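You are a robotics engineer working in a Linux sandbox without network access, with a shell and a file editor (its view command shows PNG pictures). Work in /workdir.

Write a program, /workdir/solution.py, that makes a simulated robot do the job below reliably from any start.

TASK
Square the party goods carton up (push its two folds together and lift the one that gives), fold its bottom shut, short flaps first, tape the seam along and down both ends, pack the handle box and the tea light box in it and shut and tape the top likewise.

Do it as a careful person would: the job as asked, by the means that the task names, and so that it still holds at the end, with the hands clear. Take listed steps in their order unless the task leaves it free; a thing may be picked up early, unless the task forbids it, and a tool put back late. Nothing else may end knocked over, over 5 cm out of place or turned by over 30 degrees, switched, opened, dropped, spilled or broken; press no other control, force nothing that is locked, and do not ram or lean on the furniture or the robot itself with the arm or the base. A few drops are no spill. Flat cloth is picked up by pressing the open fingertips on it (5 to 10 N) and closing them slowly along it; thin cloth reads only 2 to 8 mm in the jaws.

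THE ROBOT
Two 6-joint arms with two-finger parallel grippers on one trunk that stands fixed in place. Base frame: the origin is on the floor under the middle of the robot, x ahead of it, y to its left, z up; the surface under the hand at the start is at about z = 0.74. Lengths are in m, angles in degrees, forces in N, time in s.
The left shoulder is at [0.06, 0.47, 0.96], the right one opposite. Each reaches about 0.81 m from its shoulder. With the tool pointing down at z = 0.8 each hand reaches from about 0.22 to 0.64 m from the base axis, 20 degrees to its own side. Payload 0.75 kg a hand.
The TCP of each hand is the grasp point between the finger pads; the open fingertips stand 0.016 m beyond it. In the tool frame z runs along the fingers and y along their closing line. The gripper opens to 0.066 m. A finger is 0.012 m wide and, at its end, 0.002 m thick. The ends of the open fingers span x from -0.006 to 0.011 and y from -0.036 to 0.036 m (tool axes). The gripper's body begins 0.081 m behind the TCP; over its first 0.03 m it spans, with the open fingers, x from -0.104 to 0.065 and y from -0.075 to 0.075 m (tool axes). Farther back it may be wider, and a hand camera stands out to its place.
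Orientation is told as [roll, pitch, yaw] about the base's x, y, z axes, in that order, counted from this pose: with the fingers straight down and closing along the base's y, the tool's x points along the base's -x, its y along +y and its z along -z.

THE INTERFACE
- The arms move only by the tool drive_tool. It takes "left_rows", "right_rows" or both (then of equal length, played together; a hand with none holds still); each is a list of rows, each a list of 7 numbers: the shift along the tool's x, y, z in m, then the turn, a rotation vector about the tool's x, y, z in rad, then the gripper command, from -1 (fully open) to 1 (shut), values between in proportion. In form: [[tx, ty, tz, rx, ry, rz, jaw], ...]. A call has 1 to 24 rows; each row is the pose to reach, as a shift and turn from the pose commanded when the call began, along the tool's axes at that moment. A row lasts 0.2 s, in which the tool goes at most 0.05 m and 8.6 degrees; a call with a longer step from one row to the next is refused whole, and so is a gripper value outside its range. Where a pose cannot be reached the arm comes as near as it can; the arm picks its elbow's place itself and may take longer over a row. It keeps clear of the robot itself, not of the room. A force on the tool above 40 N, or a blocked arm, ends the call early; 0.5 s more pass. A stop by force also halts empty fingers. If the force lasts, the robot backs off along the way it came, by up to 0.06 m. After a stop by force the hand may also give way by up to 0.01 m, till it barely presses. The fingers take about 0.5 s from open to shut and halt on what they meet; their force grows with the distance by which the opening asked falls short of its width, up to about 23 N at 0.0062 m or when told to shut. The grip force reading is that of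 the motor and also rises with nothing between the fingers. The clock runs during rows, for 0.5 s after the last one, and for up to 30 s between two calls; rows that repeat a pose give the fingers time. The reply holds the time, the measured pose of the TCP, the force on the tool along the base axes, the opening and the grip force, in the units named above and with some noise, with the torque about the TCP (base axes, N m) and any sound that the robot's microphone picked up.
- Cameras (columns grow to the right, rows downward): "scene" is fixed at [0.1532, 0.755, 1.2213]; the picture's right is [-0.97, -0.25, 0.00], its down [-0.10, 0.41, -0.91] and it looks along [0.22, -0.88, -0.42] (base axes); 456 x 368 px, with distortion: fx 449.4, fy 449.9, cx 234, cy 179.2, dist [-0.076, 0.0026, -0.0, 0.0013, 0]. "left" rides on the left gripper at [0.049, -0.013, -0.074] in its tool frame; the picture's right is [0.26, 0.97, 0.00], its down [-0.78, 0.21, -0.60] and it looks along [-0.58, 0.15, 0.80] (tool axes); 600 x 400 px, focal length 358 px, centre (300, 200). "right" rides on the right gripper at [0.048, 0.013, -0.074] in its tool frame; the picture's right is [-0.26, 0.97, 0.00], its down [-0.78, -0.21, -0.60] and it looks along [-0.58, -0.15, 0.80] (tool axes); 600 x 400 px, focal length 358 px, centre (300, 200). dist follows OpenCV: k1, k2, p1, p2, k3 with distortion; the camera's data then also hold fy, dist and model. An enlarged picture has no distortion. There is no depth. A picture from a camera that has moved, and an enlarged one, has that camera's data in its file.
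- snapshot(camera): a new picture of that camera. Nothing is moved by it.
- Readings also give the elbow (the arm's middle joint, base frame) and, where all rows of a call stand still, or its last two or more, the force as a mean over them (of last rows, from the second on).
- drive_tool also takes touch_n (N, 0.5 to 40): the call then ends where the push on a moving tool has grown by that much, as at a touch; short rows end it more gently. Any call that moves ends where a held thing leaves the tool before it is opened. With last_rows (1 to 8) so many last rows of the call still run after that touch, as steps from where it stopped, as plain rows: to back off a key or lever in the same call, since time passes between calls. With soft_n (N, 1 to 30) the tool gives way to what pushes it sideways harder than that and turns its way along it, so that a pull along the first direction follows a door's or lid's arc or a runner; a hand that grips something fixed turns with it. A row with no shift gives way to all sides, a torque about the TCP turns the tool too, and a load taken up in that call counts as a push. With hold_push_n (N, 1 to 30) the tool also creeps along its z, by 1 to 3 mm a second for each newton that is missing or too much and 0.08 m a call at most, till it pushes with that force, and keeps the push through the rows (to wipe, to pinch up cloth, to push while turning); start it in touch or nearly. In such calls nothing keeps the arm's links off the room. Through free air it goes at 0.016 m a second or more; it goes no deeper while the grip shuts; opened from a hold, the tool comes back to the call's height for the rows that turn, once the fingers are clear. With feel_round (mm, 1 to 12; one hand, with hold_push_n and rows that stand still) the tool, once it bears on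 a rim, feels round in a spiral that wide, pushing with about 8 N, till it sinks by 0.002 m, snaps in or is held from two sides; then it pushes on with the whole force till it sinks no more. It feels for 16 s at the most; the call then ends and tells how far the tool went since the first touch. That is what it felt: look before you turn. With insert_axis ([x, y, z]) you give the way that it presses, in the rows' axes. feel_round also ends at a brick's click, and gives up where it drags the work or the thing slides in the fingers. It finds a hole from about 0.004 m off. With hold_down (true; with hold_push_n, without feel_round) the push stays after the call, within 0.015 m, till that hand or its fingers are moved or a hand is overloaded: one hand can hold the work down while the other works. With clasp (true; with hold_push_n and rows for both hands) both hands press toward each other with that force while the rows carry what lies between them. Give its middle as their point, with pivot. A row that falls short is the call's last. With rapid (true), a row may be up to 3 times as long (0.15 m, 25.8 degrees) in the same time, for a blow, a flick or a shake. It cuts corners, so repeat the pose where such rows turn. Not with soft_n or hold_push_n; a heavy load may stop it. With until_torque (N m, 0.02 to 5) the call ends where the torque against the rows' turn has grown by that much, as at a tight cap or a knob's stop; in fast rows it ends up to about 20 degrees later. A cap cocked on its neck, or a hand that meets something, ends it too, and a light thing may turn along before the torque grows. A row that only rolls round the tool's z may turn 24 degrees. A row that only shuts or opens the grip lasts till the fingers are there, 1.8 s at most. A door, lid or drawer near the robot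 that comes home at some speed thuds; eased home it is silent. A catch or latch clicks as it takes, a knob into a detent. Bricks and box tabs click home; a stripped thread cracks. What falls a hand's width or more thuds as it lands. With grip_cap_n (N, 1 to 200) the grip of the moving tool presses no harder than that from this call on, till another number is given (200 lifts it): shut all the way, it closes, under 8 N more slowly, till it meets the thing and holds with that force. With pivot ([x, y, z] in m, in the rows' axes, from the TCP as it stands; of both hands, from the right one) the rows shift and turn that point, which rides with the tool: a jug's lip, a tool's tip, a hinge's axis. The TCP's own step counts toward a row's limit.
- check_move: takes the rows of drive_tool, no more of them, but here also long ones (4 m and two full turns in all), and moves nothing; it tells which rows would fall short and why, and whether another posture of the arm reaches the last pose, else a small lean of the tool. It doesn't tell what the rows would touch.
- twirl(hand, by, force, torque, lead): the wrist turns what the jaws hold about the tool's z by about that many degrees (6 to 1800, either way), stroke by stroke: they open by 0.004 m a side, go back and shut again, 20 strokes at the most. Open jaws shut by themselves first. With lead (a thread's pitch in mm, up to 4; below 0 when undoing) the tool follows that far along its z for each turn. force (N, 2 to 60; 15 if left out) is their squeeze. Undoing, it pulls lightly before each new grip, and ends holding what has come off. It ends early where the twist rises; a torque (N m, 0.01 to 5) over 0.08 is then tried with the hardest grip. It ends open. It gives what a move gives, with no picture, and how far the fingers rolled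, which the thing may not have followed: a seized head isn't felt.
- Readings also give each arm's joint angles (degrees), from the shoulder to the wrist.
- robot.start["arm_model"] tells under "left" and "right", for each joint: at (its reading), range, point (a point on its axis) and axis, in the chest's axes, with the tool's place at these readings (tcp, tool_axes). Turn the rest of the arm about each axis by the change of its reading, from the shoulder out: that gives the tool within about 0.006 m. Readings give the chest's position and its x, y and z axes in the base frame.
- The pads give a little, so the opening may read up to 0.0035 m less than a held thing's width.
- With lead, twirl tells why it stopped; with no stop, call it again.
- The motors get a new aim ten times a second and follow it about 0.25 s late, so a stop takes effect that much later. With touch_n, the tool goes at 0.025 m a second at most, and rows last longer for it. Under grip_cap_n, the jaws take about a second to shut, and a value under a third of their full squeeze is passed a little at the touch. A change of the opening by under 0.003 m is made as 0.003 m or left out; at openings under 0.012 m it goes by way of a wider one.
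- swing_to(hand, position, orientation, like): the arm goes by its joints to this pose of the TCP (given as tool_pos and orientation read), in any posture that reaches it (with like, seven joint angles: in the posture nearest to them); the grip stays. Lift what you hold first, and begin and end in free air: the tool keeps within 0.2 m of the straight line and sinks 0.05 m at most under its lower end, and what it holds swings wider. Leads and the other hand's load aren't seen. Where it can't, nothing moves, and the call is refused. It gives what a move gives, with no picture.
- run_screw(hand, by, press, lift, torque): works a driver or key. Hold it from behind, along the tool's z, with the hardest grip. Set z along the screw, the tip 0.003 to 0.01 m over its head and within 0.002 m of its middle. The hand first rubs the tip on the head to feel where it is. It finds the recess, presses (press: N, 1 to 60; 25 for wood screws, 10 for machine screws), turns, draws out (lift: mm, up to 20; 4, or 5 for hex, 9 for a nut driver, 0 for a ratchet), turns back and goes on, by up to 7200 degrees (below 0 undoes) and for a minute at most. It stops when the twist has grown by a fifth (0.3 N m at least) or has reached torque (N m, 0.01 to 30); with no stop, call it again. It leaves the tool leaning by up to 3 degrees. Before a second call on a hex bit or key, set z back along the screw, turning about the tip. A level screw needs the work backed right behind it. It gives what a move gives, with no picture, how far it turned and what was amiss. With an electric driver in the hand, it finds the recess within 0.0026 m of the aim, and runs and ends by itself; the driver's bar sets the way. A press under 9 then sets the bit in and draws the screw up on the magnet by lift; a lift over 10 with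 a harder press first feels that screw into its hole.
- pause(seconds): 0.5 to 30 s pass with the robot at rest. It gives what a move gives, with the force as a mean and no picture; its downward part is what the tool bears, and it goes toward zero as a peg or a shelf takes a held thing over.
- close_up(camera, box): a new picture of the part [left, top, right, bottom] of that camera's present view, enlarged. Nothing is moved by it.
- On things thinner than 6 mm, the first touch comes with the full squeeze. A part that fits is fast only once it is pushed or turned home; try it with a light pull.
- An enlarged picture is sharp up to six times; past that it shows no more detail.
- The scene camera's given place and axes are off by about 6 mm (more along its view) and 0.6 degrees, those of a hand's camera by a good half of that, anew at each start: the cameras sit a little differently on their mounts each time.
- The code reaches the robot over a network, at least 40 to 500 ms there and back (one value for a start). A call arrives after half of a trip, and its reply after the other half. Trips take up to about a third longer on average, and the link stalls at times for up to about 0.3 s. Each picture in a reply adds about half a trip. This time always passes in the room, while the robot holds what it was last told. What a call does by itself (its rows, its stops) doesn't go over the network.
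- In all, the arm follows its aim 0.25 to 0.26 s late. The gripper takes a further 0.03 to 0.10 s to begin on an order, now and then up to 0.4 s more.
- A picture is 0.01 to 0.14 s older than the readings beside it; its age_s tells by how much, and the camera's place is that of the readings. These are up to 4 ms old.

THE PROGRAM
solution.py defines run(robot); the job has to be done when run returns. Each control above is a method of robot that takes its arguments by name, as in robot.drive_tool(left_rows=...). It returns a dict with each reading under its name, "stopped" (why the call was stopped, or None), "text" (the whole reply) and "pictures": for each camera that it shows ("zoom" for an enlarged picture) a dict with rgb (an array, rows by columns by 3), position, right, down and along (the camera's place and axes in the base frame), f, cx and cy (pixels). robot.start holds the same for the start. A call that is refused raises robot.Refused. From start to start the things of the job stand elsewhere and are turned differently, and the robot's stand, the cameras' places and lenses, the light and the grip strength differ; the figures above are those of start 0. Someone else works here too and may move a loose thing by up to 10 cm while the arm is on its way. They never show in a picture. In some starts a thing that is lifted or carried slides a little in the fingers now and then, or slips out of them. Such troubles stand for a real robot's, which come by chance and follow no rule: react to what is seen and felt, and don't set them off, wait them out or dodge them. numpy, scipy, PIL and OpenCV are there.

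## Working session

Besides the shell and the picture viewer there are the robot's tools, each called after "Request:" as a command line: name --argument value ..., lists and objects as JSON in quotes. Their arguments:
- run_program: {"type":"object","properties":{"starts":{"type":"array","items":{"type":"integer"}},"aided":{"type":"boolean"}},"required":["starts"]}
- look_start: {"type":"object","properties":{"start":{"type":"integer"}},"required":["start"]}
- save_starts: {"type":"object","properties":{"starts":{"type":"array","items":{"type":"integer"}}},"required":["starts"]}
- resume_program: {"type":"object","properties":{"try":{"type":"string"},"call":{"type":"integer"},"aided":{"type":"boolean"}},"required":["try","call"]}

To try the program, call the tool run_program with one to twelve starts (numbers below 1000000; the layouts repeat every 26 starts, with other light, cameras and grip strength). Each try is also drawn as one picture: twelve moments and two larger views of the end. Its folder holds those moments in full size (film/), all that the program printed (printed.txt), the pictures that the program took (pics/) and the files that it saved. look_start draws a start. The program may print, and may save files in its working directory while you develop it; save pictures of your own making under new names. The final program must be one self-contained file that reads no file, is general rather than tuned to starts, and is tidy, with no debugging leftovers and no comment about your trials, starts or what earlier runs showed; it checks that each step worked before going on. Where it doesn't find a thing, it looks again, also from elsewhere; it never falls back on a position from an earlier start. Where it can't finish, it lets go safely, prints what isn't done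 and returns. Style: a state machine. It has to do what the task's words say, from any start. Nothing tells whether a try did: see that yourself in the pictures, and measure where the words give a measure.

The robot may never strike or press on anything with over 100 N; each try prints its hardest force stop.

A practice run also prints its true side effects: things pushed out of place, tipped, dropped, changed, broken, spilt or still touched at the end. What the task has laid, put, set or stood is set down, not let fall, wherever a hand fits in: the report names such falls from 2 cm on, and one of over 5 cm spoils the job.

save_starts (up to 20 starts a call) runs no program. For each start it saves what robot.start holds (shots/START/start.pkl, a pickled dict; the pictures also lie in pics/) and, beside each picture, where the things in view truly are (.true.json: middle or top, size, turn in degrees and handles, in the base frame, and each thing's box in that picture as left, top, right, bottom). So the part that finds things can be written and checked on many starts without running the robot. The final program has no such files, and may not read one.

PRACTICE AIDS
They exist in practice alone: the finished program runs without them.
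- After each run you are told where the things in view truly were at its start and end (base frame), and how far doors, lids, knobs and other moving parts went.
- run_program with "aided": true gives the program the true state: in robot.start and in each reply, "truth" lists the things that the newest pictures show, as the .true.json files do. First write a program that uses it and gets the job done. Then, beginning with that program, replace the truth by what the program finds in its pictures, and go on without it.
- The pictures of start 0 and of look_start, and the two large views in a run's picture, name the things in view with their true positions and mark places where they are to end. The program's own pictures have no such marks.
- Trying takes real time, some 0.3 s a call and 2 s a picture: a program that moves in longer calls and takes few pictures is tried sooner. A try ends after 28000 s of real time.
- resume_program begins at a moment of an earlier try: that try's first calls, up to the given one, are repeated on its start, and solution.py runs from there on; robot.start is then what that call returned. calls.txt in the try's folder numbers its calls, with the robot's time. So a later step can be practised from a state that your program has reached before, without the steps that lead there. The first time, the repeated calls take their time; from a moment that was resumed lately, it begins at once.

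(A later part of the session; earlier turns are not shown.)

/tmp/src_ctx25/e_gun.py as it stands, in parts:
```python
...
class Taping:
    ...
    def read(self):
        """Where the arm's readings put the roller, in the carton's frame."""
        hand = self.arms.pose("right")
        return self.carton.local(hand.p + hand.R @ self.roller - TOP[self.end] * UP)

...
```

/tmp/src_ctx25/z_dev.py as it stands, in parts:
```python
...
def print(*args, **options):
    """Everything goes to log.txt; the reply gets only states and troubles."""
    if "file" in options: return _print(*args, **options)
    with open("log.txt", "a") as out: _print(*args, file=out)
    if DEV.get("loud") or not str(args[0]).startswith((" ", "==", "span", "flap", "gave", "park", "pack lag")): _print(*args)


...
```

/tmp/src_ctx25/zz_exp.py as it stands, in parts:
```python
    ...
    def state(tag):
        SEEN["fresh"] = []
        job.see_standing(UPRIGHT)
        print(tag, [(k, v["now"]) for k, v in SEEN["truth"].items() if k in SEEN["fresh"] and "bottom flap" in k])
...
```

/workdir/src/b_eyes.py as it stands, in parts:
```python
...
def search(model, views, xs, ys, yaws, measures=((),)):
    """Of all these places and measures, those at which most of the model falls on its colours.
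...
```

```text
truly, at the start (base frame, m): party goods carton middle [0.448, -0.249, 0.742], turned -111.0 degrees; handle box middle [0.389, 0.091, 0.759], turned -104.0 degrees; party goods carton inside top [0.397, -0.229, 0.828], turned -111.0 degrees; tea light box middle [0.527, 0.058, 0.758], turned -24.0 degrees; party goods carton back top flap middle [0.482, -0.445, 0.752], turned to 0.0 degrees (shut 90.0, open 0.0); party goods carton back wall middle [0.385, -0.407, 0.752], turned to 178.0 degrees (shut 90.0, open 0.0); party goods carton front top flap middle [0.544, -0.287, 0.742], turned to 0.0 degrees (shut 90.0, open 0.0); party goods carton left top flap middle [0.553, -0.253, 0.749], turned to 0.0 degrees (shut 90.0, open 0.0); party goods carton left wall middle [0.46, -0.216, 0.749], turned to 2.0 degrees (shut 90.0, open 0.0); party goods carton left bottom flap middle [0.367, -0.18, 0.749], turned to 0.0 degrees (shut 90.0, open 0.0); party goods carton back bottom flap middle [0.289, -0.369, 0.752], turned to 0.0 degrees (shut 90.0, open 0.0); party goods carton front bottom flap middle [0.351, -0.211, 0.742], turned to 0.0 degrees (shut 90.0, open 0.0); party goods carton right bottom flap middle [0.28, -0.403, 0.745], turned to -0.0 degrees (shut 90.0, open 0.0); carton leaflet middle [0.752, -0.271, 0.873], turned -92.0 degrees; blue tape gun middle [0.398, -0.693, 0.769], turned 7.0 degrees
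truly, at the end (base frame, m): party goods carton middle [0.366, -0.193, 0.802], turned 166.0 degrees; party goods carton back top flap middle [0.395, -0.066, 0.863], turned to 90.4 degrees (shut 90.0, open 0.0); party goods carton back wall middle [0.406, -0.024, 0.802], turned to 91.3 degrees (shut 90.0, open 0.0); party goods carton left top flap middle [0.462, -0.129, 0.858], turned to 91.0 degrees (shut 90.0, open 0.0); party goods carton right top flap middle [0.31, -0.088, 0.857], turned to 92.6 degrees (shut 90.0, open 0.0); party goods carton front top flap middle [0.377, -0.151, 0.863], turned to 90.3 degrees (shut 90.0, open 0.0); party goods carton left wall middle [0.504, -0.138, 0.802], turned to 88.7 degrees (shut 90.0, open 0.0); party goods carton right wall middle [0.268, -0.078, 0.802], turned to 88.7 degrees (shut 90.0, open 0.0)
truly, parts that move: party goods carton back top flap turns from 90 (shut) to 0 (open) degrees: 0 at the start, -13.8 to 90.4 on the way, 90.4 at the end; party goods carton back wall turns from 90 (shut) to 0 (open) degrees: 178 at the start, 45 to 178 on the way, 91.3 at the end; party goods carton front top flap turns from 90 (shut) to 0 (open) degrees: 0 at the start, -13.5 to 90.4 on the way, 90.3 at the end; party goods carton left top flap turns from 90 (shut) to 0 (open) degrees: 0 at the start, -2.4 to 149.2 on the way, 91 at the end; party goods carton left wall turns from 90 (shut) to 0 (open) degrees: 2 at the start, 2 to 135 on the way, 88.7 at the end; party goods carton left bottom flap turns from 90 (shut) to 0 (open) degrees: 0 at the start, -0.4 to 162.7 on the way, 89.7 at the end; party goods carton back bottom flap turns from 90 (shut) to 0 (open) degrees: 0 at the start, -4.9 to 90.4 on the way, 90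 at the end; party goods carton front bottom flap turns from 90 (shut) to 0 (open) degrees: 0 at the start, -5.1 to 90.4 on the way, 90 at the end
square_up: stopped in row 11 (right hand): the held thing left the tool
rips {'far': 4, 'top': 15, 'near': 3}
pack handle box -0.0037016813189376663 [ 4.  -5.3  1.9]
pack tea light box -0.002128648351857998 [-1.2  0.8  5.7]
rips {'far': 4, 'top': 12, 'near': 3}
END top None []

start 189: the program ran to its end; ended at 1151 s after 684 calls; force stops 0; side effects: none; picture: runs/164_start189/film.png
truly, at the start (base frame, m): party goods carton middle [0.387, -0.025, 0.742], turned -90.0 degrees; handle box middle [0.358, 0.245, 0.759], turned -70.0 degrees; party goods carton inside top [0.332, -0.025, 0.828], turned -90.0 degrees; tea light box middle [0.573, 0.257, 0.758], turned 177.0 degrees; party goods carton left bottom flap middle [0.287, 0.011, 0.749], turned to 0.0 degrees (shut 90.0, open 0.0); party goods carton front bottom flap middle [0.283, -0.024, 0.742], turned to 0.0 degrees (shut 90.0, open 0.0); party goods carton left wall middle [0.387, 0.01, 0.749], turned to 2.0 degrees (shut 90.0, open 0.0); party goods carton back bottom flap middle [0.282, -0.194, 0.752], turned to 0.0 degrees (shut 90.0, open 0.0); party goods carton back wall middle [0.386, -0.195, 0.752], turned to 178.0 degrees (shut 90.0, open 0.0); party goods carton left top flap middle [0.487, 0.01, 0.749], turned to 0.0 degrees (shut 90.0, open 0.0); party goods carton front top flap middle [0.491, -0.025, 0.742], turned to 0.0 degrees (shut 90.0, open 0.0); party goods carton back top flap middle [0.49, -0.195, 0.752], turned to 0.0 degrees (shut 90.0, open 0.0)
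truly, at the end (base frame, m): party goods carton middle [0.375, -0.204, 0.802], turned 167.0 degrees; party goods carton back top flap middle [0.4, -0.076, 0.863], turned to 90.2 degrees (shut 90.0, open 0.0); party goods carton back wall middle [0.41, -0.034, 0.802], turned to 92.0 degrees (shut 90.0, open 0.0); party goods carton left top flap middle [0.469, -0.139, 0.859], turned to 90.5 degrees (shut 90.0, open 0.0); party goods carton right top flap middle [0.316, -0.099, 0.859], turned to 89.9 degrees (shut 90.0, open 0.0); party goods carton front top flap middle [0.385, -0.162, 0.863], turned to 90.0 degrees (shut 90.0, open 0.0); party goods carton left wall middle [0.511, -0.147, 0.802], turned to 88.0 degrees (shut 90.0, open 0.0); party goods carton right wall middle [0.274, -0.09, 0.802], turned to 88.0 degrees (shut 90.0, open 0.0); carton leaflet middle [0.753, -0.084, 0.873], turned -92.0 degrees; blue tape gun middle [0.443, -0.537, 0.769], turned -4.0 degrees
truly, parts that move: party goods carton left bottom flap turns from 90 (shut) to 0 (open) degrees: 0 at the start, -2.2 to 162.3 on the way, 89.8 at the end; party goods carton front bottom flap turns from 90 (shut) to 0 (open) degrees: 0 at the start, -2.9 to 90.3 on the way, 90 at the end; party goods carton left wall turns from 90 (shut) to 0 (open) degrees: 2 at the start, 2 to 132 on the way, 88 at the end; party goods carton back bottom flap turns from 90 (shut) to 0 (open) degrees: 0 at the start, -5.5 to 90.3 on the way, 90 at the end; party goods carton back wall turns from 90 (shut) to 0 (open) degrees: 178 at the start, 48 to 178 on the way, 92 at the end; party goods carton left top flap turns from 90 (shut) to 0 (open) degrees: 0 at the start, -0.1 to 164.8 on the way, 90.5 at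 the end; party goods carton front top flap turns from 90 (shut) to 0 (open) degrees: 0 at the start, -13.6 to 90.3 on the way, 90 at the end; party goods carton back top flap turns from 90 (shut) to 0 (open) degrees: 0 at the start, -15.7 to 90.3 on the way, 90.2 at the end
rips {'far': 3, 'top': 11, 'near': 3}
pack handle box -0.0012016813189376085 [-2.2  5.2  8. ]
pack tea light box 0.005871351648142009 [ 7.8 -9.5  9.5]
rips {'far': 3, 'top': 11, 'near': 3}
END top None []

start 191: the program ran to its end; ended at 974 s after 540 calls; force stops 0; side effects: none; picture: runs/164_start191/film.png
truly, at the start (base frame, m): handle box middle [0.262, 0.004, 0.759], turned 120.0 degrees; party goods carton inside top [0.218, -0.248, 0.828], turned -80.0 degrees; tea light box middle [0.486, 0.065, 0.758], turned -109.0 degrees; small bucket middle [0.41, 0.544, 0.794], turned -102.0 degrees; small bucket middle [0.425, 0.712, 0.794], turned -76.0 degrees; cord end middle [0.237, 0.473, 0.746], turned 180.0 degrees; party goods carton back wall middle [0.3, -0.406, 0.752], turned to 178.0 degrees (shut 90.0, open 0.0); party goods carton back top flap middle [0.402, -0.389, 0.752], turned to 0.0 degrees (shut 90.0, open 0.0); party goods carton back bottom flap middle [0.198, -0.423, 0.752], turned to 0.0 degrees (shut 90.0, open 0.0); small bucket middle [0.415, 0.88, 0.794], turned -86.0 degrees; party goods carton left wall middle [0.266, -0.204, 0.749], turned to 2.0 degrees (shut 90.0, open 0.0); party goods carton front top flap middle [0.374, -0.221, 0.742], turned to 0.0 degrees (shut 90.0, open 0.0); party goods carton left top flap middle [0.364, -0.187, 0.749], turned to 0.0 degrees (shut 90.0, open 0.0); party goods carton left bottom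 flap middle [0.167, -0.22, 0.749], turned to 0.0 degrees (shut 90.0, open 0.0); blue tape gun middle [0.404, -0.639, 0.769], turned 3.0 degrees
truly, at the end (base frame, m): party goods carton middle [0.35, -0.217, 0.886], turned -9.0 degrees; handle box middle [0.364, 0.217, 0.759], turned -178.0 degrees; party goods carton inside top [0.363, -0.131, 0.941], turned -9.0 degrees; tea light box middle [0.556, 0.216, 0.758], turned 2.0 degrees; party goods carton front bottom flap middle [0.355, -0.183, 0.973], turned to 53.2 degrees (shut 90.0, open 0.0); party goods carton left bottom flap middle [0.286, -0.118, 0.942], turned to 91.0 degrees (shut 90.0, open 0.0); party goods carton right bottom flap middle [0.441, -0.144, 0.942], turned to 91.6 degrees (shut 90.0, open 0.0); party goods carton back bottom flap middle [0.375, -0.055, 0.989], turned to 13.6 degrees (shut 90.0, open 0.0); party goods carton left wall middle [0.243, -0.111, 0.886], turned to 90.0 degrees (shut 90.0, open 0.0); party goods carton back wall middle [0.377, -0.045, 0.886], turned to 90.0 degrees (shut 90.0, open 0.0); party goods carton front top flap middle [0.35, -0.216, 0.783], turned to 1.4 degrees (shut 90.0, open 0.0)
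truly, parts that move: party goods carton back wall turns from 90 (shut) to 0 (open) degrees: 178 at the start, 49.2 to 178 on the way, 90 at the end; party goods carton back top flap turns from 90 (shut) to 0 (open) degrees: 0 at the start, -5.5 to 9.9 on the way, 0.1 at the end; party goods carton back bottom flap turns from 90 (shut) to 0 (open) degrees: 0 at the start, -6.3 to 33.9 on the way, 13.6 at the end; party goods carton left wall turns from 90 (shut) to 0 (open) degrees: 2 at the start, 2 to 130.8 on the way, 90 at the end; party goods carton front top flap turns from 90 (shut) to 0 (open) degrees: 0 at the start, -7.2 to 6.3 on the way, 1.4 at the end; party goods carton left top flap turns from 90 (shut) to 0 (open) degrees: 0 at the start, 0 to 0.3 on the way, 0.1 at the end; party goods carton left bottom flap turns from 90 (shut) to 0 (open) degrees: 0 at the start, -1.8 to 163.5 on the way, 91 at the end; party goods carton right top flap turns from 90 (shut) to 0 (open) degrees: -0 at the start, -0 to 0.1 on the way, 0 at the end
fold_long_flaps: the carton has slid away under the hands
fold_long_flaps: the carton has slid away under the hands
fold_long_flaps: the carton has slid away under the hands
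fold_long_flaps: the carton has slid away under the hands
fold_long_flaps: the carton has slid away under the hands
fold_long_flaps: the carton has slid away under the hands
fold_long_flaps: the carton has slid away under the hands
fold_long_flaps: the carton has slid away under the hands
END bottom None ['fold the bottom shut', 'tape the bottom', 'pack the handle box', 'pack the tea light box', 'fold the top shut', 'tape the top', 'put the tape gun back']

start 192: the program ran to its end; ended at 1243 s after 687 calls; force stops 0; side effects: none; picture: runs/164_start192/film.png
truly, at the start (base frame, m): party goods carton middle [0.489, -0.229, 0.742], turned -90.0 degrees; handle box middle [0.34, 0.103, 0.759], turned 109.0 degrees; party goods carton inside top [0.434, -0.229, 0.828], turned -90.0 degrees; tea light box middle [0.475, 0.004, 0.758], turned 88.0 degrees; party goods carton back bottom flap middle [0.385, -0.399, 0.752], turned to 0.0 degrees (shut 90.0, open 0.0); party goods carton right bottom flap middle [0.388, -0.434, 0.745], turned to -0.0 degrees (shut 90.0, open 0.0); party goods carton back wall middle [0.488, -0.399, 0.752], turned to 178.0 degrees (shut 90.0, open 0.0); party goods carton front bottom flap middle [0.385, -0.229, 0.742], turned to 0.0 degrees (shut 90.0, open 0.0); party goods carton left bottom flap middle [0.389, -0.194, 0.749], turned to 0.0 degrees (shut 90.0, open 0.0); party goods carton left wall middle [0.489, -0.194, 0.749], turned to 2.0 degrees (shut 90.0, open 0.0); party goods carton back top flap middle [0.592, -0.399, 0.752], turned to 0.0 degrees (shut 90.0, open 0.0); party goods carton front top flap middle [0.593, -0.229, 0.742], turned to 0.0 degrees (shut 90.0, open 0.0); blue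 tape gun middle [0.454, -0.651, 0.769], turned 10.0 degrees; party goods carton left top flap middle [0.589, -0.194, 0.749], turned to 0.0 degrees (shut 90.0, open 0.0)
truly, at the end (base frame, m): party goods carton middle [0.375, -0.199, 0.802], turned 165.0 degrees; party goods carton back top flap middle [0.402, -0.072, 0.864], turned to 89.3 degrees (shut 90.0, open 0.0); party goods carton back wall middle [0.413, -0.03, 0.802], turned to 92.2 degrees (shut 90.0, open 0.0); party goods carton left top flap middle [0.47, -0.136, 0.859], turned to 89.9 degrees (shut 90.0, open 0.0); party goods carton right top flap middle [0.318, -0.093, 0.858], turned to 91.3 degrees (shut 90.0, open 0.0); party goods carton front top flap middle [0.386, -0.157, 0.863], turned to 90.2 degrees (shut 90.0, open 0.0); party goods carton left wall middle [0.512, -0.146, 0.802], turned to 87.8 degrees (shut 90.0, open 0.0); party goods carton right wall middle [0.276, -0.083, 0.802], turned to 87.8 degrees (shut 90.0, open 0.0); party goods carton back bottom flap middle [0.402, -0.072, 0.742], turned to 90.0 degrees (shut 90.0, open 0.0)
truly, parts that move: party goods carton back bottom flap turns from 90 (shut) to 0 (open) degrees: 0 at the start, -5.8 to 90.3 on the way, 90 at the end; party goods carton right bottom flap turns from 90 (shut) to 0 (open) degrees: -0 at the start, -0.2 to 163.5 on the way, 89.7 at the end; party goods carton back wall turns from 90 (shut) to 0 (open) degrees: 178 at the start, 51.7 to 178 on the way, 92.2 at the end; party goods carton front bottom flap turns from 90 (shut) to 0 (open) degrees: 0 at the start, -5.1 to 90.4 on the way, 90 at the end; party goods carton left bottom flap turns from 90 (shut) to 0 (open) degrees: 0 at the start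, -0.3 to 162.4 on the way, 89.7 at the end; party goods carton left wall turns from 90 (shut) to 0 (open) degrees: 2 at the start, 2 to 128.3 on the way, 87.8 at the end; party goods carton back top flap turns from 90 (shut) to 0 (open) degrees: 0 at the start, -12.7 to 90.3 on the way, 89.3 at the end; party goods carton front top flap turns from 90 (shut) to 0 (open) degrees: 0 at the start, -11.7 to 90.3 on the way, 90.2 at the end
rips {'far': 6, 'top': 12, 'near': 3}
pack handle box -0.0030016813189376323 [-1.6  4.1  5.1]
pack tea light box 0.005971351648142109 [-7.1  9.5 12.5]
rips {'far': 4, 'top': 11, 'near': 3}
END top None []

start 195: the program ran to its end; ended at 1224 s after 616 calls; force stops 3, the hardest at 40 N; side effects: parcel front bottom is still touched; picture: runs/164_start195/film.png
truly, at the start (base frame, m): party goods carton middle [0.43, -0.03, 0.742], turned -90.0 degrees; handle box middle [0.366, 0.178, 0.759], turned 103.0 degrees; party goods carton inside top [0.375, -0.03, 0.828], turned -90.0 degrees; tea light box middle [0.586, 0.275, 0.758], turned 90.0 degrees; party goods carton front bottom flap middle [0.326, -0.03, 0.742], turned to 0.0 degrees (shut 90.0, open 0.0); party goods carton left bottom flap middle [0.33, 0.005, 0.749], turned to 0.0 degrees (shut 90.0, open 0.0); party goods carton back bottom flap middle [0.326, -0.2, 0.752], turned to 0.0 degrees (shut 90.0, open 0.0); party goods carton left wall middle [0.43, 0.005, 0.749], turned to 2.0 degrees (shut 90.0, open 0.0); party goods carton back wall middle [0.43, -0.2, 0.752], turned to 178.0 degrees (shut 90.0, open 0.0); party goods carton left top flap middle [0.53, 0.005, 0.749], turned to 0.0 degrees (shut 90.0, open 0.0); party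 goods carton front top flap middle [0.534, -0.03, 0.742], turned to 0.0 degrees (shut 90.0, open 0.0); party goods carton back top flap middle [0.534, -0.2, 0.752], turned to 0.0 degrees (shut 90.0, open 0.0)
truly, at the end (base frame, m): party goods carton middle [0.354, -0.125, 0.886], turned -2.0 degrees; handle box middle [0.365, 0.315, 0.759], turned 174.0 degrees; party goods carton inside top [0.357, -0.038, 0.941], turned -2.0 degrees; tea light box middle [0.549, 0.319, 0.758], turned 172.0 degrees; party goods carton front bottom flap middle [0.356, -0.082, 0.947], turned to 90.3 degrees (shut 90.0, open 0.0); party goods carton right bottom flap middle [0.438, -0.04, 0.943], turned to 90.6 degrees (shut 90.0, open 0.0); party goods carton left bottom flap middle [0.28, -0.037, 0.942], turned to 91.4 degrees (shut 90.0, open 0.0); party goods carton back bottom flap middle [0.362, 0.005, 0.947], turned to 89.9 degrees (shut 90.0, open 0.0); party goods carton left wall middle [0.237, -0.034, 0.886], turned to 88.7 degrees (shut 90.0, open 0.0); party goods carton front top flap middle [0.354, -0.127, 0.783], turned to -3.5 degrees (shut 90.0, open 0.0); party goods carton back wall middle [0.364, 0.049, 0.886], turned to 91.3 degrees (shut 90.0, open 0.0); party goods carton left top flap middle [0.237, -0.034, 0.786], turned to 0.2 degrees (shut 90.0, open 0.0); party goods carton back top flap middle [0.363, 0.046, 0.783], turned to 2.9 degrees (shut 90.0, open 0.0); blue tape gun middle [0.447, -0.496, 0.769], turned 11.0 degrees
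truly, parts that move: party goods carton front bottom flap turns from 90 (shut) to 0 (open) degrees: 0 at the start, -3.3 to 90.8 on the way, 90.3 at the end; party goods carton left bottom flap turns from 90 (shut) to 0 (open) degrees: 0 at the start, 0 to 167.5 on the way, 91.4 at the end; party goods carton back bottom flap turns from 90 (shut) to 0 (open) degrees: 0 at the start, -1.4 to 90.4 on the way, 89.9 at the end; party goods carton left wall turns from 90 (shut) to 0 (open) degrees: 2 at the start, 2 to 134.6 on the way, 88.7 at the end; party goods carton back wall turns from 90 (shut) to 0 (open) degrees: 178 at the start, 45.4 to 178 on the way, 91.3 at the end; party goods carton left top flap turns from 90 (shut) to 0 (open) degrees: 0 at the start, 0 to 2.4 on the way, 0.2 at the end; party goods carton front top flap turns from 90 (shut) to 0 (open) degrees: 0 at the start, -9.2 to 9.8 on the way, -3.5 at the end; party goods carton back top flap turns from 90 (shut) to 0 (open) degrees: 0 at the start, -7.3 to 8.8 on the way, 2.9 at the end
make_room: stopped in row 5 (left hand): the held thing left the tool
tape_far_end: the roller is not found over the seam
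rips {}
tape_near_end: the right hand cannot reach [ 0.007 -0.001  1.142]
rips {'far': 4, 'top': 13, 'near': 3}
turn_over: stopped in row 3 (left hand): the force on the tool passed its limit at 40 N (the readings are from after the stop)
turn_back: stopped in row 1 (right hand): the force on the tool passed its limit at 40 N (the readings are from after the stop)
turn_back: stopped in row 1 (right hand): the force on the tool passed its limit at 40 N (the readings are from after the stop)
turn_back: the flap is not between the fingers
turn_back: the flap is not between the fingers
turn_back: the flap is not between the fingers
turn_back: the flap is not between the fingers
turn_back: the flap is not between the fingers
turn_back: the flap is not between the fingers
turn_back: the flap is not between the fingers
END top recover ['pack the handle box', 'pack the tea light box', 'fold the top shut', 'tape the top']

start 199: the program ran to its end; ended at 1071 s after 660 calls; force stops 0; side effects: none; picture: runs/164_start199/film.png
truly, at the start (base frame, m): party goods carton middle [0.404, -0.048, 0.742], turned -80.0 degrees; handle box middle [0.32, 0.164, 0.759], turned 39.0 degrees; party goods carton inside top [0.35, -0.057, 0.828], turned -80.0 degrees; tea light box middle [0.522, 0.239, 0.758], turned -4.0 degrees; party goods carton back bottom flap middle [0.33, -0.233, 0.752], turned to 0.0 degrees (shut 90.0, open 0.0); party goods carton front bottom flap middle [0.302, -0.065, 0.742], turned to 0.0 degrees (shut 90.0, open 0.0); party goods carton left bottom flap middle [0.3, -0.03, 0.749], turned to 0.0 degrees (shut 90.0, open 0.0); party goods carton back wall middle [0.433, -0.216, 0.752], turned to 178.0 degrees (shut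 90.0, open 0.0); party goods carton left wall middle [0.398, -0.014, 0.749], turned to 2.0 degrees (shut 90.0, open 0.0); party goods carton back top flap middle [0.535, -0.198, 0.752], turned to 0.0 degrees (shut 90.0, open 0.0); party goods carton front top flap middle [0.507, -0.031, 0.742], turned to 0.0 degrees (shut 90.0, open 0.0); party goods carton left top flap middle [0.497, 0.003, 0.749], turned to 0.0 degrees (shut 90.0, open 0.0); blue tape gun middle [0.404, -0.501, 0.769], turned 10.0 degrees
truly, at the end (base frame, m): party goods carton middle [0.381, -0.186, 0.802], turned 169.0 degrees; party goods carton back top flap middle [0.401, -0.057, 0.863], turned to 90.2 degrees (shut 90.0, open 0.0); party goods carton back wall middle [0.409, -0.015, 0.802], turned to 91.3 degrees (shut 90.0, open 0.0); party goods carton left top flap middle [0.472, -0.116, 0.859], turned to 90.0 degrees (shut 90.0, open 0.0); party goods carton right top flap middle [0.318, -0.085, 0.859], turned to 90.8 degrees (shut 90.0, open 0.0); party goods carton front top flap middle [0.389, -0.144, 0.863], turned to 90.2 degrees (shut 90.0, open 0.0); party goods carton left wall middle [0.515, -0.123, 0.802], turned to 88.7 degrees (shut 90.0, open 0.0); party goods carton right wall middle [0.275, -0.078, 0.802], turned to 88.7 degrees (shut 90.0, open 0.0); blue tape gun middle [0.407, -0.489, 0.769], turned 11.0 degrees
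truly, parts that move: party goods carton back bottom flap turns from 90 (shut) to 0 (open) degrees: 0 at the start, -4.4 to 90.4 on the way, 90 at the end; party goods carton front bottom flap turns from 90 (shut) to 0 (open) degrees: 0 at the start, -2.5 to 90.4 on the way, 90 at the end; party goods carton left bottom flap turns from 90 (shut) to 0 (open) degrees: 0 at the start, -0.4 to 162.8 on the way, 89.8 at the end; party goods carton back wall turns from 90 (shut) to 0 (open) degrees: 178 at the start, 45 to 178 on the way, 91.3 at the end; party goods carton left wall turns from 90 (shut) to 0 (open) degrees: 2 at the start, 2 to 135 on the way, 88.7 at the end; party goods carton back top flap turns from 90 (shut) to 0 (open) degrees: 0 at the start, -11.5 to 90.3 on the way, 90.2 at the end; party goods carton front top flap turns from 90 (shut) to 0 (open) degrees: 0 at the start, -10.8 to 90.3 on the way, 90.2 at the end; party goods carton left top flap turns from 90 (shut) to 0 (open) degrees: 0 at the start, 0 to 148.7 on the way, 90 at the end
rips {'far': 4, 'top': 11, 'near': 3}
pack handle box -0.0020016813189376315 [-1.2 -1.3  5.4]
pack tea light box -0.00022864835185798515 [-3.6  5.5  7.2]
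rips {'far': 4, 'top': 11, 'near': 3}
END top None []

start 202: the program ran to its end; ended at 1396 s after 693 calls; force stops 0; side effects: none; picture: runs/164_start202/film.png
truly, at the start (base frame, m): party goods carton middle [0.337, -0.141, 0.742], turned -79.0 degrees; handle box middle [0.323, 0.063, 0.759], turned 166.0 degrees; party goods carton inside top [0.284, -0.151, 0.828], turned -79.0 degrees; tea light box middle [0.448, 0.262, 0.758], turned 94.0 degrees; party goods carton left bottom flap middle [0.233, -0.125, 0.749], turned to 0.0 degrees (shut 90.0, open 0.0); party goods carton left wall middle [0.331, -0.106, 0.749], turned to 2.0 degrees (shut 90.0, open 0.0); party goods carton front bottom flap middle [0.235, -0.16, 0.742], turned to 0.0 degrees (shut 90.0, open 0.0); party goods carton left top flap middle [0.429, -0.088, 0.749], turned to 0.0 degrees (shut 90.0, open 0.0); party goods carton front top flap middle [0.439, -0.121, 0.742], turned to 0.0 degrees (shut 90.0, open 0.0); party goods carton back bottom flap middle [0.267, -0.327, 0.752], turned to 0.0 degrees (shut 90.0, open 0.0); party goods carton back wall middle [0.369, -0.308, 0.752], turned to 178.0 degrees (shut 90.0, open 0.0); party goods carton back top flap middle [0.471, -0.288, 0.752], turned to 0.0 degrees (shut 90.0, open 0.0)
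truly, at the end (base frame, m): party goods carton middle [0.378, -0.2, 0.802], turned 168.0 degrees; party goods carton back top flap middle [0.4, -0.071, 0.863], turned to 90.3 degrees (shut 90.0, open 0.0); party goods carton back wall middle [0.409, -0.029, 0.802], turned to 91.9 degrees (shut 90.0, open 0.0); party goods carton left top flap middle [0.47, -0.132, 0.859], turned to 90.6 degrees (shut 90.0, open 0.0); party goods carton right top flap middle [0.317, -0.097, 0.857], turned to 92.4 degrees (shut 90.0, open 0.0); party goods carton front top flap middle [0.387, -0.158, 0.863], turned to 90.1 degrees (shut 90.0, open 0.0); party goods carton left wall middle [0.513, -0.14, 0.802], turned to 88.1 degrees (shut 90.0, open 0.0); party goods carton right wall middle [0.274, -0.089, 0.802], turned to 88.1 degrees (shut 90.0, open 0.0); carton leaflet middle [0.693, -0.096, 0.873], turned -92.0 degrees; blue tape gun middle [0.355, -0.517, 0.769], turned 5.0 degrees
truly, parts that move: party goods carton left bottom flap turns from 90 (shut) to 0 (open) degrees: 0 at the start, -0.1 to 165.2 on the way, 89.8 at the end; party goods carton left wall turns from 90 (shut) to 0 (open) degrees: 2 at the start, 2 to 127.8 on the way, 88.1 at the end; party goods carton front bottom flap turns from 90 (shut) to 0 (open) degrees: 0 at the start, -4.5 to 90.4 on the way, 90 at the end; party goods carton left top flap turns from 90 (shut) to 0 (open) degrees: 0 at the start, 0 to 149.2 on the way, 90.6 at the end; party goods carton front top flap turns from 90 (shut) to 0 (open) degrees: 0 at the start, -8.5 to 90.4 on the way, 90.1 at the end; party goods carton back bottom flap turns from 90 (shut) to 0 (open) degrees: 0 at the start, -4.7 to 90.4 on the way,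 90 at the end; party goods carton back wall turns from 90 (shut) to 0 (open) degrees: 178 at the start, 52.2 to 178 on the way, 91.9 at the end; party goods carton back top flap turns from 90 (shut) to 0 (open) degrees: 0 at the start, -12.5 to 90.4 on the way, 90.3 at the end
take_gun: stopped in row 10 (right hand): the held thing left the tool
rips {'far': 4, 'top': 11, 'near': 3}
pack handle box -0.0015016813189375755 [ 2.9 -4.2  4.1]
pack tea light box 0.0017713516481420166 [-5.8  7.9  7.7]
rips {'far': 4, 'top': 11, 'near': 3}
END top None []

start 203: the program ran to its end; ended at 1030 s after 585 calls; force stops 0; side effects: none; picture: runs/164_start203/film.png
truly, at the start (base frame, m): handle box middle [0.527, 0.256, 0.759], turned -52.0 degrees; party goods carton inside top [0.37, -0.091, 0.828], turned -70.0 degrees; tea light box middle [0.654, 0.102, 0.758], turned 23.0 degrees; party goods carton front bottom flap middle [0.324, -0.108, 0.742], turned to 0.0 degrees (shut 90.0, open 0.0); party goods carton left bottom flap middle [0.315, -0.074, 0.749], turned to 0.0 degrees (shut 90.0, open 0.0); party goods carton back bottom flap middle [0.383, -0.267, 0.752], turned to 0.0 degrees (shut 90.0, open 0.0); party goods carton left wall middle [0.409, -0.039, 0.749], turned to 2.0 degrees (shut 90.0, open 0.0); party goods carton back wall middle [0.48, -0.231, 0.752], turned to 178.0 degrees (shut 90.0, open 0.0); cord end middle [0.341, 0.573, 0.746], turned 0.0 degrees; cord end middle [0.387, 0.573, 0.746], turned 180.0 degrees; party goods carton left top flap middle [0.502, -0.004, 0.749], turned to 0.0 degrees (shut 90.0, open 0.0); small bucket middle [0.56, 0.644, 0.794], turned -102.0 degrees; party goods carton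 front top flap middle [0.518, -0.035, 0.742], turned to 0.0 degrees (shut 90.0, open 0.0); small bucket middle [0.575, 0.812, 0.794], turned -76.0 degrees; party goods carton back top flap middle [0.578, -0.194, 0.752], turned to 0.0 degrees (shut 90.0, open 0.0); small bucket middle [0.565, 0.98, 0.794], turned -86.0 degrees
truly, at the end (base frame, m): party goods carton middle [0.338, -0.218, 0.886], turned -13.0 degrees; handle box middle [0.369, 0.235, 0.759], turned -3.0 degrees; party goods carton inside top [0.357, -0.134, 0.941], turned -13.0 degrees; tea light box middle [0.554, 0.228, 0.758], turned -1.0 degrees; party goods carton front bottom flap middle [0.345, -0.185, 0.973], turned to 53.1 degrees (shut 90.0, open 0.0); party goods carton left bottom flap middle [0.283, -0.118, 0.94], turned to 94.3 degrees (shut 90.0, open 0.0); party goods carton right bottom flap middle [0.437, -0.151, 0.943], turned to 90.1 degrees (shut 90.0, open 0.0); party goods carton back bottom flap middle [0.38, -0.063, 0.988], turned to 17.1 degrees (shut 90.0, open 0.0); party goods carton left wall middle [0.242, -0.107, 0.886], turned to 87.7 degrees (shut 90.0, open 0.0); party goods carton right wall middle [0.479, -0.162, 0.886], turned to 87.7 degrees (shut 90.0, open 0.0); party goods carton back wall middle [0.383, -0.051, 0.886], turned to 92.3 degrees (shut 90.0, open 0.0)
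truly, parts that move: party goods carton front bottom flap turns from 90 (shut) to 0 (open) degrees: 0 at the start, -14.4 to 90.4 on the way, 53.1 at the end; party goods carton left bottom flap turns from 90 (shut) to 0 (open) degrees: 0 at the start, 0 to 168.7 on the way, 94.3 at the end; party goods carton back bottom flap turns from 90 (shut) to 0 (open) degrees: 0 at the start, -6.9 to 40 on the way, 17.1 at the end; party goods carton left wall turns from 90 (shut) to 0 (open) degrees: 2 at the start, 2 to 126 on the way, 87.7 at the end; party goods carton back wall turns from 90 (shut) to 0 (open) degrees: 178 at the start, 54 to 178 on the way, 92.3 at the end; party goods carton left top flap turns from 90 (shut) to 0 (open) degrees: 0 at the start, 0 to 3.4 on the way, 0.6 at the end; party goods carton front top flap turns from 90 (shut) to 0 (open) degrees: 0 at the start, -8.6 to 10.7 on the way, 0.6 at the end; party goods carton back top flap turns from 90 (shut) to 0 (open) degrees: 0 at the start, -9.3 to 13.7 on the way, 0.5 at the end
fold_long_flaps: the carton has slid away under the hands
fold_long_flaps: the carton has slid away under the hands
fold_long_flaps: the carton has slid away under the hands
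fold_long_flaps: the carton has slid away under the hands
fold_long_flaps: the carton has slid away under the hands
fold_long_flaps: the carton has slid away under the hands
fold_long_flaps: the carton has slid away under the hands
fold_long_flaps: the carton has slid away under the hands
END bottom None ['fold the bottom shut', 'tape the bottom', 'pack the handle box', 'pack the tea light box', 'fold the top shut', 'tape the top', 'put the tape gun back']

start 205: the program ran to its end; ended at 1530 s after 901 calls; force stops 1, the hardest at 46 N; side effects: none; picture: runs/164_start205/film.png
truly, at the start (base frame, m): handle box middle [0.384, -0.008, 0.759], turned 140.0 degrees; party goods carton inside top [0.433, -0.245, 0.828], turned -92.0 degrees; tea light box middle [0.556, 0.004, 0.758], turned -72.0 degrees; party goods carton back bottom flap middle [0.378, -0.413, 0.752], turned to 0.0 degrees (shut 90.0, open 0.0); small bucket middle [0.51, 0.544, 0.794], turned -102.0 degrees; party goods carton front bottom flap middle [0.384, -0.244, 0.742], turned to 0.0 degrees (shut 90.0, open 0.0); party goods carton back wall middle [0.482, -0.417, 0.752], turned to 178.0 degrees (shut 90.0, open 0.0); party goods carton left bottom flap middle [0.389, -0.209, 0.749], turned to 0.0 degrees (shut 90.0, open 0.0); small bucket middle [0.525, 0.712, 0.794], turned -76.0 degrees; party goods carton left wall middle [0.489, -0.212, 0.749], turned to 2.0 degrees (shut 90.0, open 0.0); cord end middle [0.337, 0.473, 0.746], turned 180.0 degrees; cord end middle [0.291, 0.473, 0.746], turned 0.0 degrees; party goods carton back top flap middle [0.585, -0.421, 0.752], turned to 0.0 degrees (shut 90.0, open 0.0); party goods carton front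 top flap middle [0.591, -0.251, 0.742], turned to 0.0 degrees (shut 90.0, open 0.0); party goods carton left top flap middle [0.589, -0.216, 0.749], turned to 0.0 degrees (shut 90.0, open 0.0); small bucket middle [0.515, 0.88, 0.794], turned -86.0 degrees
truly, at the end (base frame, m): party goods carton middle [0.373, -0.207, 0.802], turned 162.0 degrees; party goods carton back top flap middle [0.416, -0.083, 0.863], turned to 90.3 degrees (shut 90.0, open 0.0); party goods carton back wall middle [0.429, -0.042, 0.802], turned to 89.0 degrees (shut 90.0, open 0.0); party goods carton right top flap middle [0.326, -0.101, 0.856], turned to 93.7 degrees (shut 90.0, open 0.0); party goods carton left top flap middle [0.476, -0.147, 0.858], turned to 90.9 degrees (shut 90.0, open 0.0); party goods carton front top flap middle [0.386, -0.166, 0.863], turned to 90.3 degrees (shut 90.0, open 0.0); party goods carton right wall middle [0.285, -0.087, 0.802], turned to 91.0 degrees (shut 90.0, open 0.0); party goods carton left wall middle [0.517, -0.161, 0.802], turned to 91.0 degrees (shut 90.0, open 0.0)
truly, parts that move: party goods carton back bottom flap turns from 90 (shut) to 0 (open) degrees: 0 at the start, -8.6 to 90.5 on the way, 90.1 at the end; party goods carton front bottom flap turns from 90 (shut) to 0 (open) degrees: 0 at the start, -6.9 to 90.6 on the way, 90.1 at the end; party goods carton back wall turns from 90 (shut) to 0 (open) degrees: 178 at the start, 45 to 178 on the way, 89 at the end; party goods carton left bottom flap turns from 90 (shut) to 0 (open) degrees: 0 at the start, 0 to 166.5 on the way, 89.7 at the end; party goods carton left wall turns from 90 (shut) to 0 (open) degrees: 2 at the start, 2 to 135 on the way, 91 at the end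; party goods carton back top flap turns from 90 (shut) to 0 (open) degrees: 0 at the start, -10.8 to 90.5 on the way, 90.3 at the end; party goods carton front top flap turns from 90 (shut) to 0 (open) degrees: 0 at the start, -12.6 to 90.7 on the way, 90.3 at the end; party goods carton left top flap turns from 90 (shut) to 0 (open) degrees: 0 at the start, -2.2 to 149.2 on the way, 90.9 at the end
make_room: the tea light box is not seen
fold_long_flaps: a long flap has escaped the hand
take_gun: stopped in row 20 (right hand): the held thing left the tool
tape_far_end: the tape has not stuck on the seam
rips {'far': 3, 'top': 0}
rips {'far': 9, 'top': 9, 'near': 3}
pack: stopped in row 4 (left hand): the force on the tool passed its limit at 46 N (the readings are from after the stop)
pack handle box -0.0014016813189376975 [-0.8  1.6  4.8]
pack tea light box -0.00042864835185807415 [ 1.3 -2.4  7.1]
rips {'far': 4, 'top': 12, 'near': 3}
END top None []
```

```bash
cd /workdir && for s in 191 203; do echo "#### $s"; awk '/bottom turn_for_taping t/{f=1} f' runs/164_start$s/log.txt | grep -v "^   !!\|^   left\|^   right\|^fold_long" | cut -c1-150 | head -42; done
```

```text
#### 191
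== [182] bottom turn_for_taping t=300
   [186] standing (395 -54 87.0) skew -2 short [ 90. 108.] long [ 0. -1.] |  sup 0.79 0.77
flap 0.0026
== [193] bottom turn_for_taping t=321
   [197] standing (338 -130 162.0) skew -3 short [78. 96.] long [ 3. -1.] |  sup 0.84 0.85
flap 0.0027
flap 0.003
flap held back 0.019
== [212] bottom turn_for_taping t=350
   [216] standing (367 -143 165.5) skew -3 short [86. 83.] long [30. 19.] |  sup 0.79 0.82 0.81 0.74
== [216] bottom fold_long_flaps t=355
   [234] standing (355 -241 180.9) skew -0 short [86. 88.] long [86. 91.] |  sup 0.78 0.75 0.43
== [234] bottom recover t=390
== [240] bottom turn_for_taping t=402
   [244] standing (350 -242 182.1) skew -2 short [90. 83.] long [50. 21.] |  sup 0.80 0.81 0.84 0.80
span -0.0106
span -0.0082
== [254] bottom turn_for_taping t=429
   [258] standing (368 -134 169.9) skew -3 short [88. 79.] long [49. 49.] |  sup 0.78 0.77 0.84 0.78
== [258] bottom fold_long_flaps t=433
   [274] standing (360 -243 185.9) skew -3 short [91. 83.] long [58. 46.] |  sup 0.79 0.82 0.28
== [274] bottom recover t=467
== [280] bottom turn_for_taping t=478
   [284] standing (362 -244 186.0) skew -2 short [90. 84.] long [53. 48.] |  sup 0.80 0.79 0.84 0.80
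span -0.0106
span -0.008
== [294] bottom turn_for_taping t=506
   [298] standing (368 -131 168.9) skew -1 short [87. 87.] long [52. 51.] |  sup 0.78 0.79 0.86 0.78
== [298] bottom fold_long_flaps t=510
   [315] standing (364 -241 183.8) skew -2 short [90. 86.] long [83. 94.] |  sup 0.80 0.79 0.35
== [315] bottom recover t=544
== [321] bottom turn_for_taping t=555
   [325] standing (363 -241 183.5) skew -2 short [89. 84.] long [54. 32.] |  sup 0.81 0.82 0.85 0.81
span -0.0101
span -0.0078
== [335] bottom turn_for_taping t=582
   [339] standing (363 -132 170.6) skew -1 short [87. 86.] long [52. 49.] |  sup 0.79 0.79 0.86 0.78
== [339] bottom fold_long_flaps t=587
   [355] standing (363 -244 185.8) skew -3 short [91. 84.] long [54. 45.] |  sup 0.78 0.81 0.25
== [355] bottom recover t=620
== [361] bottom turn_for_taping t=632
   [365] standing (363 -241 186.3) skew -2 short [91. 84.] long [54. 50.] |  sup 0.79 0.82 0.84 0.79
#### 203
== [214] bottom turn_for_taping t=343
   [218] standing (400 -44 90.6) skew -2 short [ 92. 100.] long [-1. -2.] |  sup 0.81 0.81
flap 0.0026
== [228] bottom turn_for_taping t=367
   [232] standing (351 -132 171.7) skew -3 short [ 92. 112.] long [-1.  1.] |  sup 0.81 0.81
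flap 0.0026
flap 0.0029
flap held back 0.022
== [248] bottom turn_for_taping t=398
   [252] standing (363 -141 167.1) skew -2 short [ 83. 107.] long [32. 19.] |  sup 0.80 0.79 0.73 0.80
== [252] bottom fold_long_flaps t=403
   [271] standing (357 -248 187.9) skew -2 short [88. 97.] long [56. 17.] |  sup 0.73 0.91 0.24
== [271] bottom recover t=439
== [277] bottom turn_for_taping t=451
   [281] standing (350 -247 188.3) skew -3 short [90. 97.] long [48. 18.] |  sup 0.75 0.88 0.75 0.81
span 0.0035
span 0.0056
== [292] bottom turn_for_taping t=480
   [296] standing (370 -140 166.5) skew -3 short [ 84. 104.] long [49. 18.] |  sup 0.74 0.83 0.75 0.73
== [296] bottom fold_long_flaps t=484
   [315] standing (351 -252 183.1) skew -2 short [88. 97.] long [58. 17.] |  sup 0.76 0.92 0.20
== [315] bottom recover t=520
== [321] bottom turn_for_taping t=532
   [325] standing (352 -251 183.4) skew -2 short [88. 98.] long [51. 18.] |  sup 0.81 0.85 0.78 0.81
span 0.0046
span 0.0052
== [335] bottom turn_for_taping t=559
   [339] standing (367 -138 167.5) skew -3 short [ 90. 101.] long [52. 68.] |  sup 0.70 0.72 0.75 0.70
== [339] bottom fold_long_flaps t=563
   [356] standing (348 -252 181.8) skew -2 short [87. 99.] long [58. 17.] |  sup 0.75 0.93 0.19
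== [356] bottom recover t=598
== [362] bottom turn_for_taping t=609
   [366] standing (353 -250 182.3) skew -2 short [88. 99.] long [51. 20.] |  sup 0.81 0.85 0.86 0.81
span 0.0049
span 0.0048
== [376] bottom turn_for_taping t=636
   [380] standing (360 -137 166.9) skew -3 short [88. 99.] long [52. 19.] |  sup 0.72 0.83 0.77 0.72
== [380] bottom fold_long_flaps t=640
   [398] standing (345 -248 184.1) skew -2 short [89. 97.] long [64. 96.] |  sup 0.76 0.73 0.25
== [398] bottom recover t=676
== [404] bottom turn_for_taping t=687
   [408] standing (342 -244 184.5) skew -2 short [88. 97.] long [53. 18.] |  sup 0.80 0.83 0.80 0.80
```

```bash
cd /workdir && awk '$1>="[198]" && $1<="[234]" && length($1)==5' runs/164_start191/trace.txt | cut -c1-170; python3 - <<'EOF'
import glob,re
for f in sorted(glob.glob('/workdir/runs/1[456]*_start*/log.txt')):
    L=open(f).read().splitlines(); state=None; out=[]
    for i,l in enumerate(L):
        if l.startswith('=='): state=l.split()[2:4]
        if l.startswith('flap held back') and state[1]=='turn_for_taping':
            nxt=next((x for x in L[i:i+6] if '] standing' in x),'')
            m=re.search(r'long (\[.*?\])',nxt)
            after=[x for x in L[i:i+16] if x.startswith('fold_long')]
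            out.append('%s %s %s%s'%(state[0][0],l.split()[-1],m and m.group(1).replace('.',''),' FAIL' if after else ''))
    if out: print(f[14:26],' | '.join(out))
EOF
```

```text
[198] bend_flaps:1246 l (336 -37 1062) d(-0 1 -6) F(-4 10 -4) w66 r (281 -202 1070) d(-2 1 3) F(1 1 4) w66   
[199] bend_flaps:1247 l (337 -38 1067) d(0 1 -6) F(-4 11 -4) w66 r (283 -203 1067) d(-1 1 2) F(-0 3 3) w66   
[200] bend_flaps:1248 l (338 -38 1010) d(2 0 -3) F(0 -0 2) w66 r (284 -204 1008) d(-1 0 3) F(0 1 3) w66   
[201] bend_flaps:1249 l (334 -40 1009) d(-3 -2 -5) F(-3 5 0) w3 r (284 -203 1008) d(-1 1 3) F(1 1 4) w3   
[202] bend_flaps:1252 l (350 -37 1007) d(-5 -2 -9) F(-6 11 -5) w3 r (314 -202 1009) d(-4 2 2) F(-6 -3 3) w3   
[203] bend_flaps:1255 l (352 -44 1007) d(-1 2 -7) F(-5 12 -3) w12 r (320 -195 1005) d(-1 -3 0) F(-1 -4 -0) w12   
[204] bend_flaps:1255 l (356 -52 1002) d(5 3 -11) F(3 -6 5) w16 r (324 -187 1007) d(2 -3 2) F(-0 -1 3) w16   
[205] bend_flaps:1255 l (359 -57 1001) d(10 6 -11) F(3 -5 7) w20 r (328 -178 1006) d(3 -3 3) F(1 1 8) w20   
[206] bend_flaps:1255 l (358 -63 1000) d(11 7 -10) F(4 -4 8) w24 r (329 -172 1005) d(3 -4 3) F(-1 -2 8) w24   
[207] bend_flaps:1255 l (358 -69 999) d(13 9 -9) F(2 -0 6) w25 r (331 -166 1004) d(4 -5 4) F(-1 -2 10) w26   
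[208] bend_flaps:1255 l (357 -75 998) d(13 8 -7) F(4 -3 9) w29 r (333 -159 1002) d(4 -4 5) F(-1 -3 12) w31   
[209] bend_flaps:1255 l (359 -78 998) d(16 10 -4) F(1 2 10) w32 r (335 -155 1002) d(5 -5 9) F(-3 -6 14) w33   
[210] bend_flaps:1255 l (363 -78 997) d(21 15 -1) F(-0 7 14) w34 r (339 -153 1004) d(8 -7 15) F(-6 -10 24) w33   
[211] bend_flaps:1255 l (359 -87 1000) d(18 9 7) F(0 4 13) w34 r (338 -148 989) d(6 -5 5) F(1 -3 6) w31   
[212] bend_flaps:1262 l (346 -86 1038) d(2 -2 -27) F(4 -6 -2) w40 r (329 -155 1045) d(-0 -0 -11) F(0 1 -4) w40   
[213] see:2057 l (260 168 1208) d(2 -5 -9) F(4 -5 3) w66 r (259 -423 1213) d(2 0 -4) F(-0 1 -5) w66   
[217] shut_long_flaps:1316 l (392 -44 1060) d(0 1 -8) F(-6 6 -0) w66 r (369 -249 1068) d(-2 -2 0) F(1 -0 3) w66   
[218] shut_long_flaps:1317 l (391 -51 1010) d(1 1 -5) F(-0 -0 3) w66 r (371 -242 1018) d(-1 -1 3) F(1 -0 4) w66   
[219] shut_long_flaps:1318 l (386 -84 998) d(5 5 -9) F(-9 11 -2) w66 r (379 -206 1006) d(-3 -2 -1) F(-7 -5 -2) w66   
[220] shut_long_flaps:1321 r (387 -175 950) d(3 4 14) F(-0 -0 13) w66   
[221] shut_long_flaps:1321 l (378 -112 938) d(6 -0 18) F(-2 5 13) w66   
[222] shut_long_flaps:1322 l (386 -78 1021) d(2 -1 -24) F(10 -10 0) w66   
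[223] hold_seam:1335 l (302 -76 1023) d(-2 -2 -26) F(1 -3 -3) w66   
[224] hold_seam:1336 l (304 -83 1001) d(2 1 -8) F(2 -5 4) w66   
[225] hold_seam:1337 l (304 -83 1001) d(5 2 -8) F(3 -5 4) w66   
[226] hold_seam:1337 l (302 -83 1001) d(5 3 -8) F(-1 6 -1) w66   
[227] hold_seam:1338 l (291 -120 956) d(4 5 -2) F(-2 8 4) w65   
[228] bear_down:1346 l (289 -118 923) d(5 3 -2) F(-2 8 3) w66   
[229] bear_down:1346 l (288 -116 915) d(4 4 -4) F(-1 4 4) w66   
[230] bear_down:1346 l (288 -116 907) d(4 4 -4) F(-0 -3 4) w66   
[231] shut_long_flaps:1325 r (359 -295 1070) d(1 1 -2) F(7 1 1) w66   
[232] see:2057 r (262 -439 1216) d(2 1 -1) F(-1 1 -4) w66   
145_start130 b 0.014 [31 29]
145_start132 b 0.021 [34 17]
145_start133 b 0.015 [30 27]
145_start134 b 0.013 [30 24] | t 0.013 [26 25]
145_start135 b 0.011 [26 33] | t 0.01 [24 28]
145_start136 b 0.023 [25 32] | t 0.016 [24 30]
145_start139 b 0.011 [24 26] | t 0.014 [28 18]
145_start140 b 0.015 [27 33] | t 0.008 [26 27]
145_start141 b 0.011 [31 25] | t 0.006 [25 22]
145_start142 b 0.014 [23 30] | t 0.016 [24 31]
145_start145 b 0.011 [27 19] | t 0.011 [26 22]
145_start147 b 0.009 [27 28] | t 0.009 [23 29]
151_start148 b 0.014 [17 34] | t 0.012 [24 31]
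151_start149 b 0.015 [35 14] | t 0.01 [27 26]
151_start151 b 0.02 [27 20] FAIL | t 0.015 [25 26]
151_start152 b 0.013 [27 31] | t 0.013 [26 27]
151_start153 b 0.025 [28 22] | t 0.014 [22 30]
151_start154 b 0.016 [20 32]
151_start155 b 0.011 [27 24] | t 0.012 [26 27]
151_start157 b 0.02 [33 31] | t 0.017 [27 26]
151_start158 b 0.025 [30 20] | t 0.01 [23 28]
151_start159 b 0.02 [22 32] | t 0.013 [25 31]
151_start163 b 0.02 [33 14] FAIL | t 0.01 [27 21]
158_start164 b 0.012 None
158_start165 b 0.021 None
158_start166 b 0.011 None
158_start168 b 0.024 None
158_start170 b 0.016 None
158_start171 b 0.011 None
158_start173 b 0.01 None
158_start176 b 0.013 None
158_start178 b 0.01 None
158_start179 b 0.021 None
158_start180 b 0.015 None
159_start180 b 0.015 [19 31]
162_start197 b 0.013 [28 22] | t 0.006 [25 23]
162_start206 b 0.016 [30 27] | t 0.013 [28 27]Traceback (most recent call last):
  File "<stdin>", line 6, in <module>
TypeError: 'NoneType' object is not subscriptable
```

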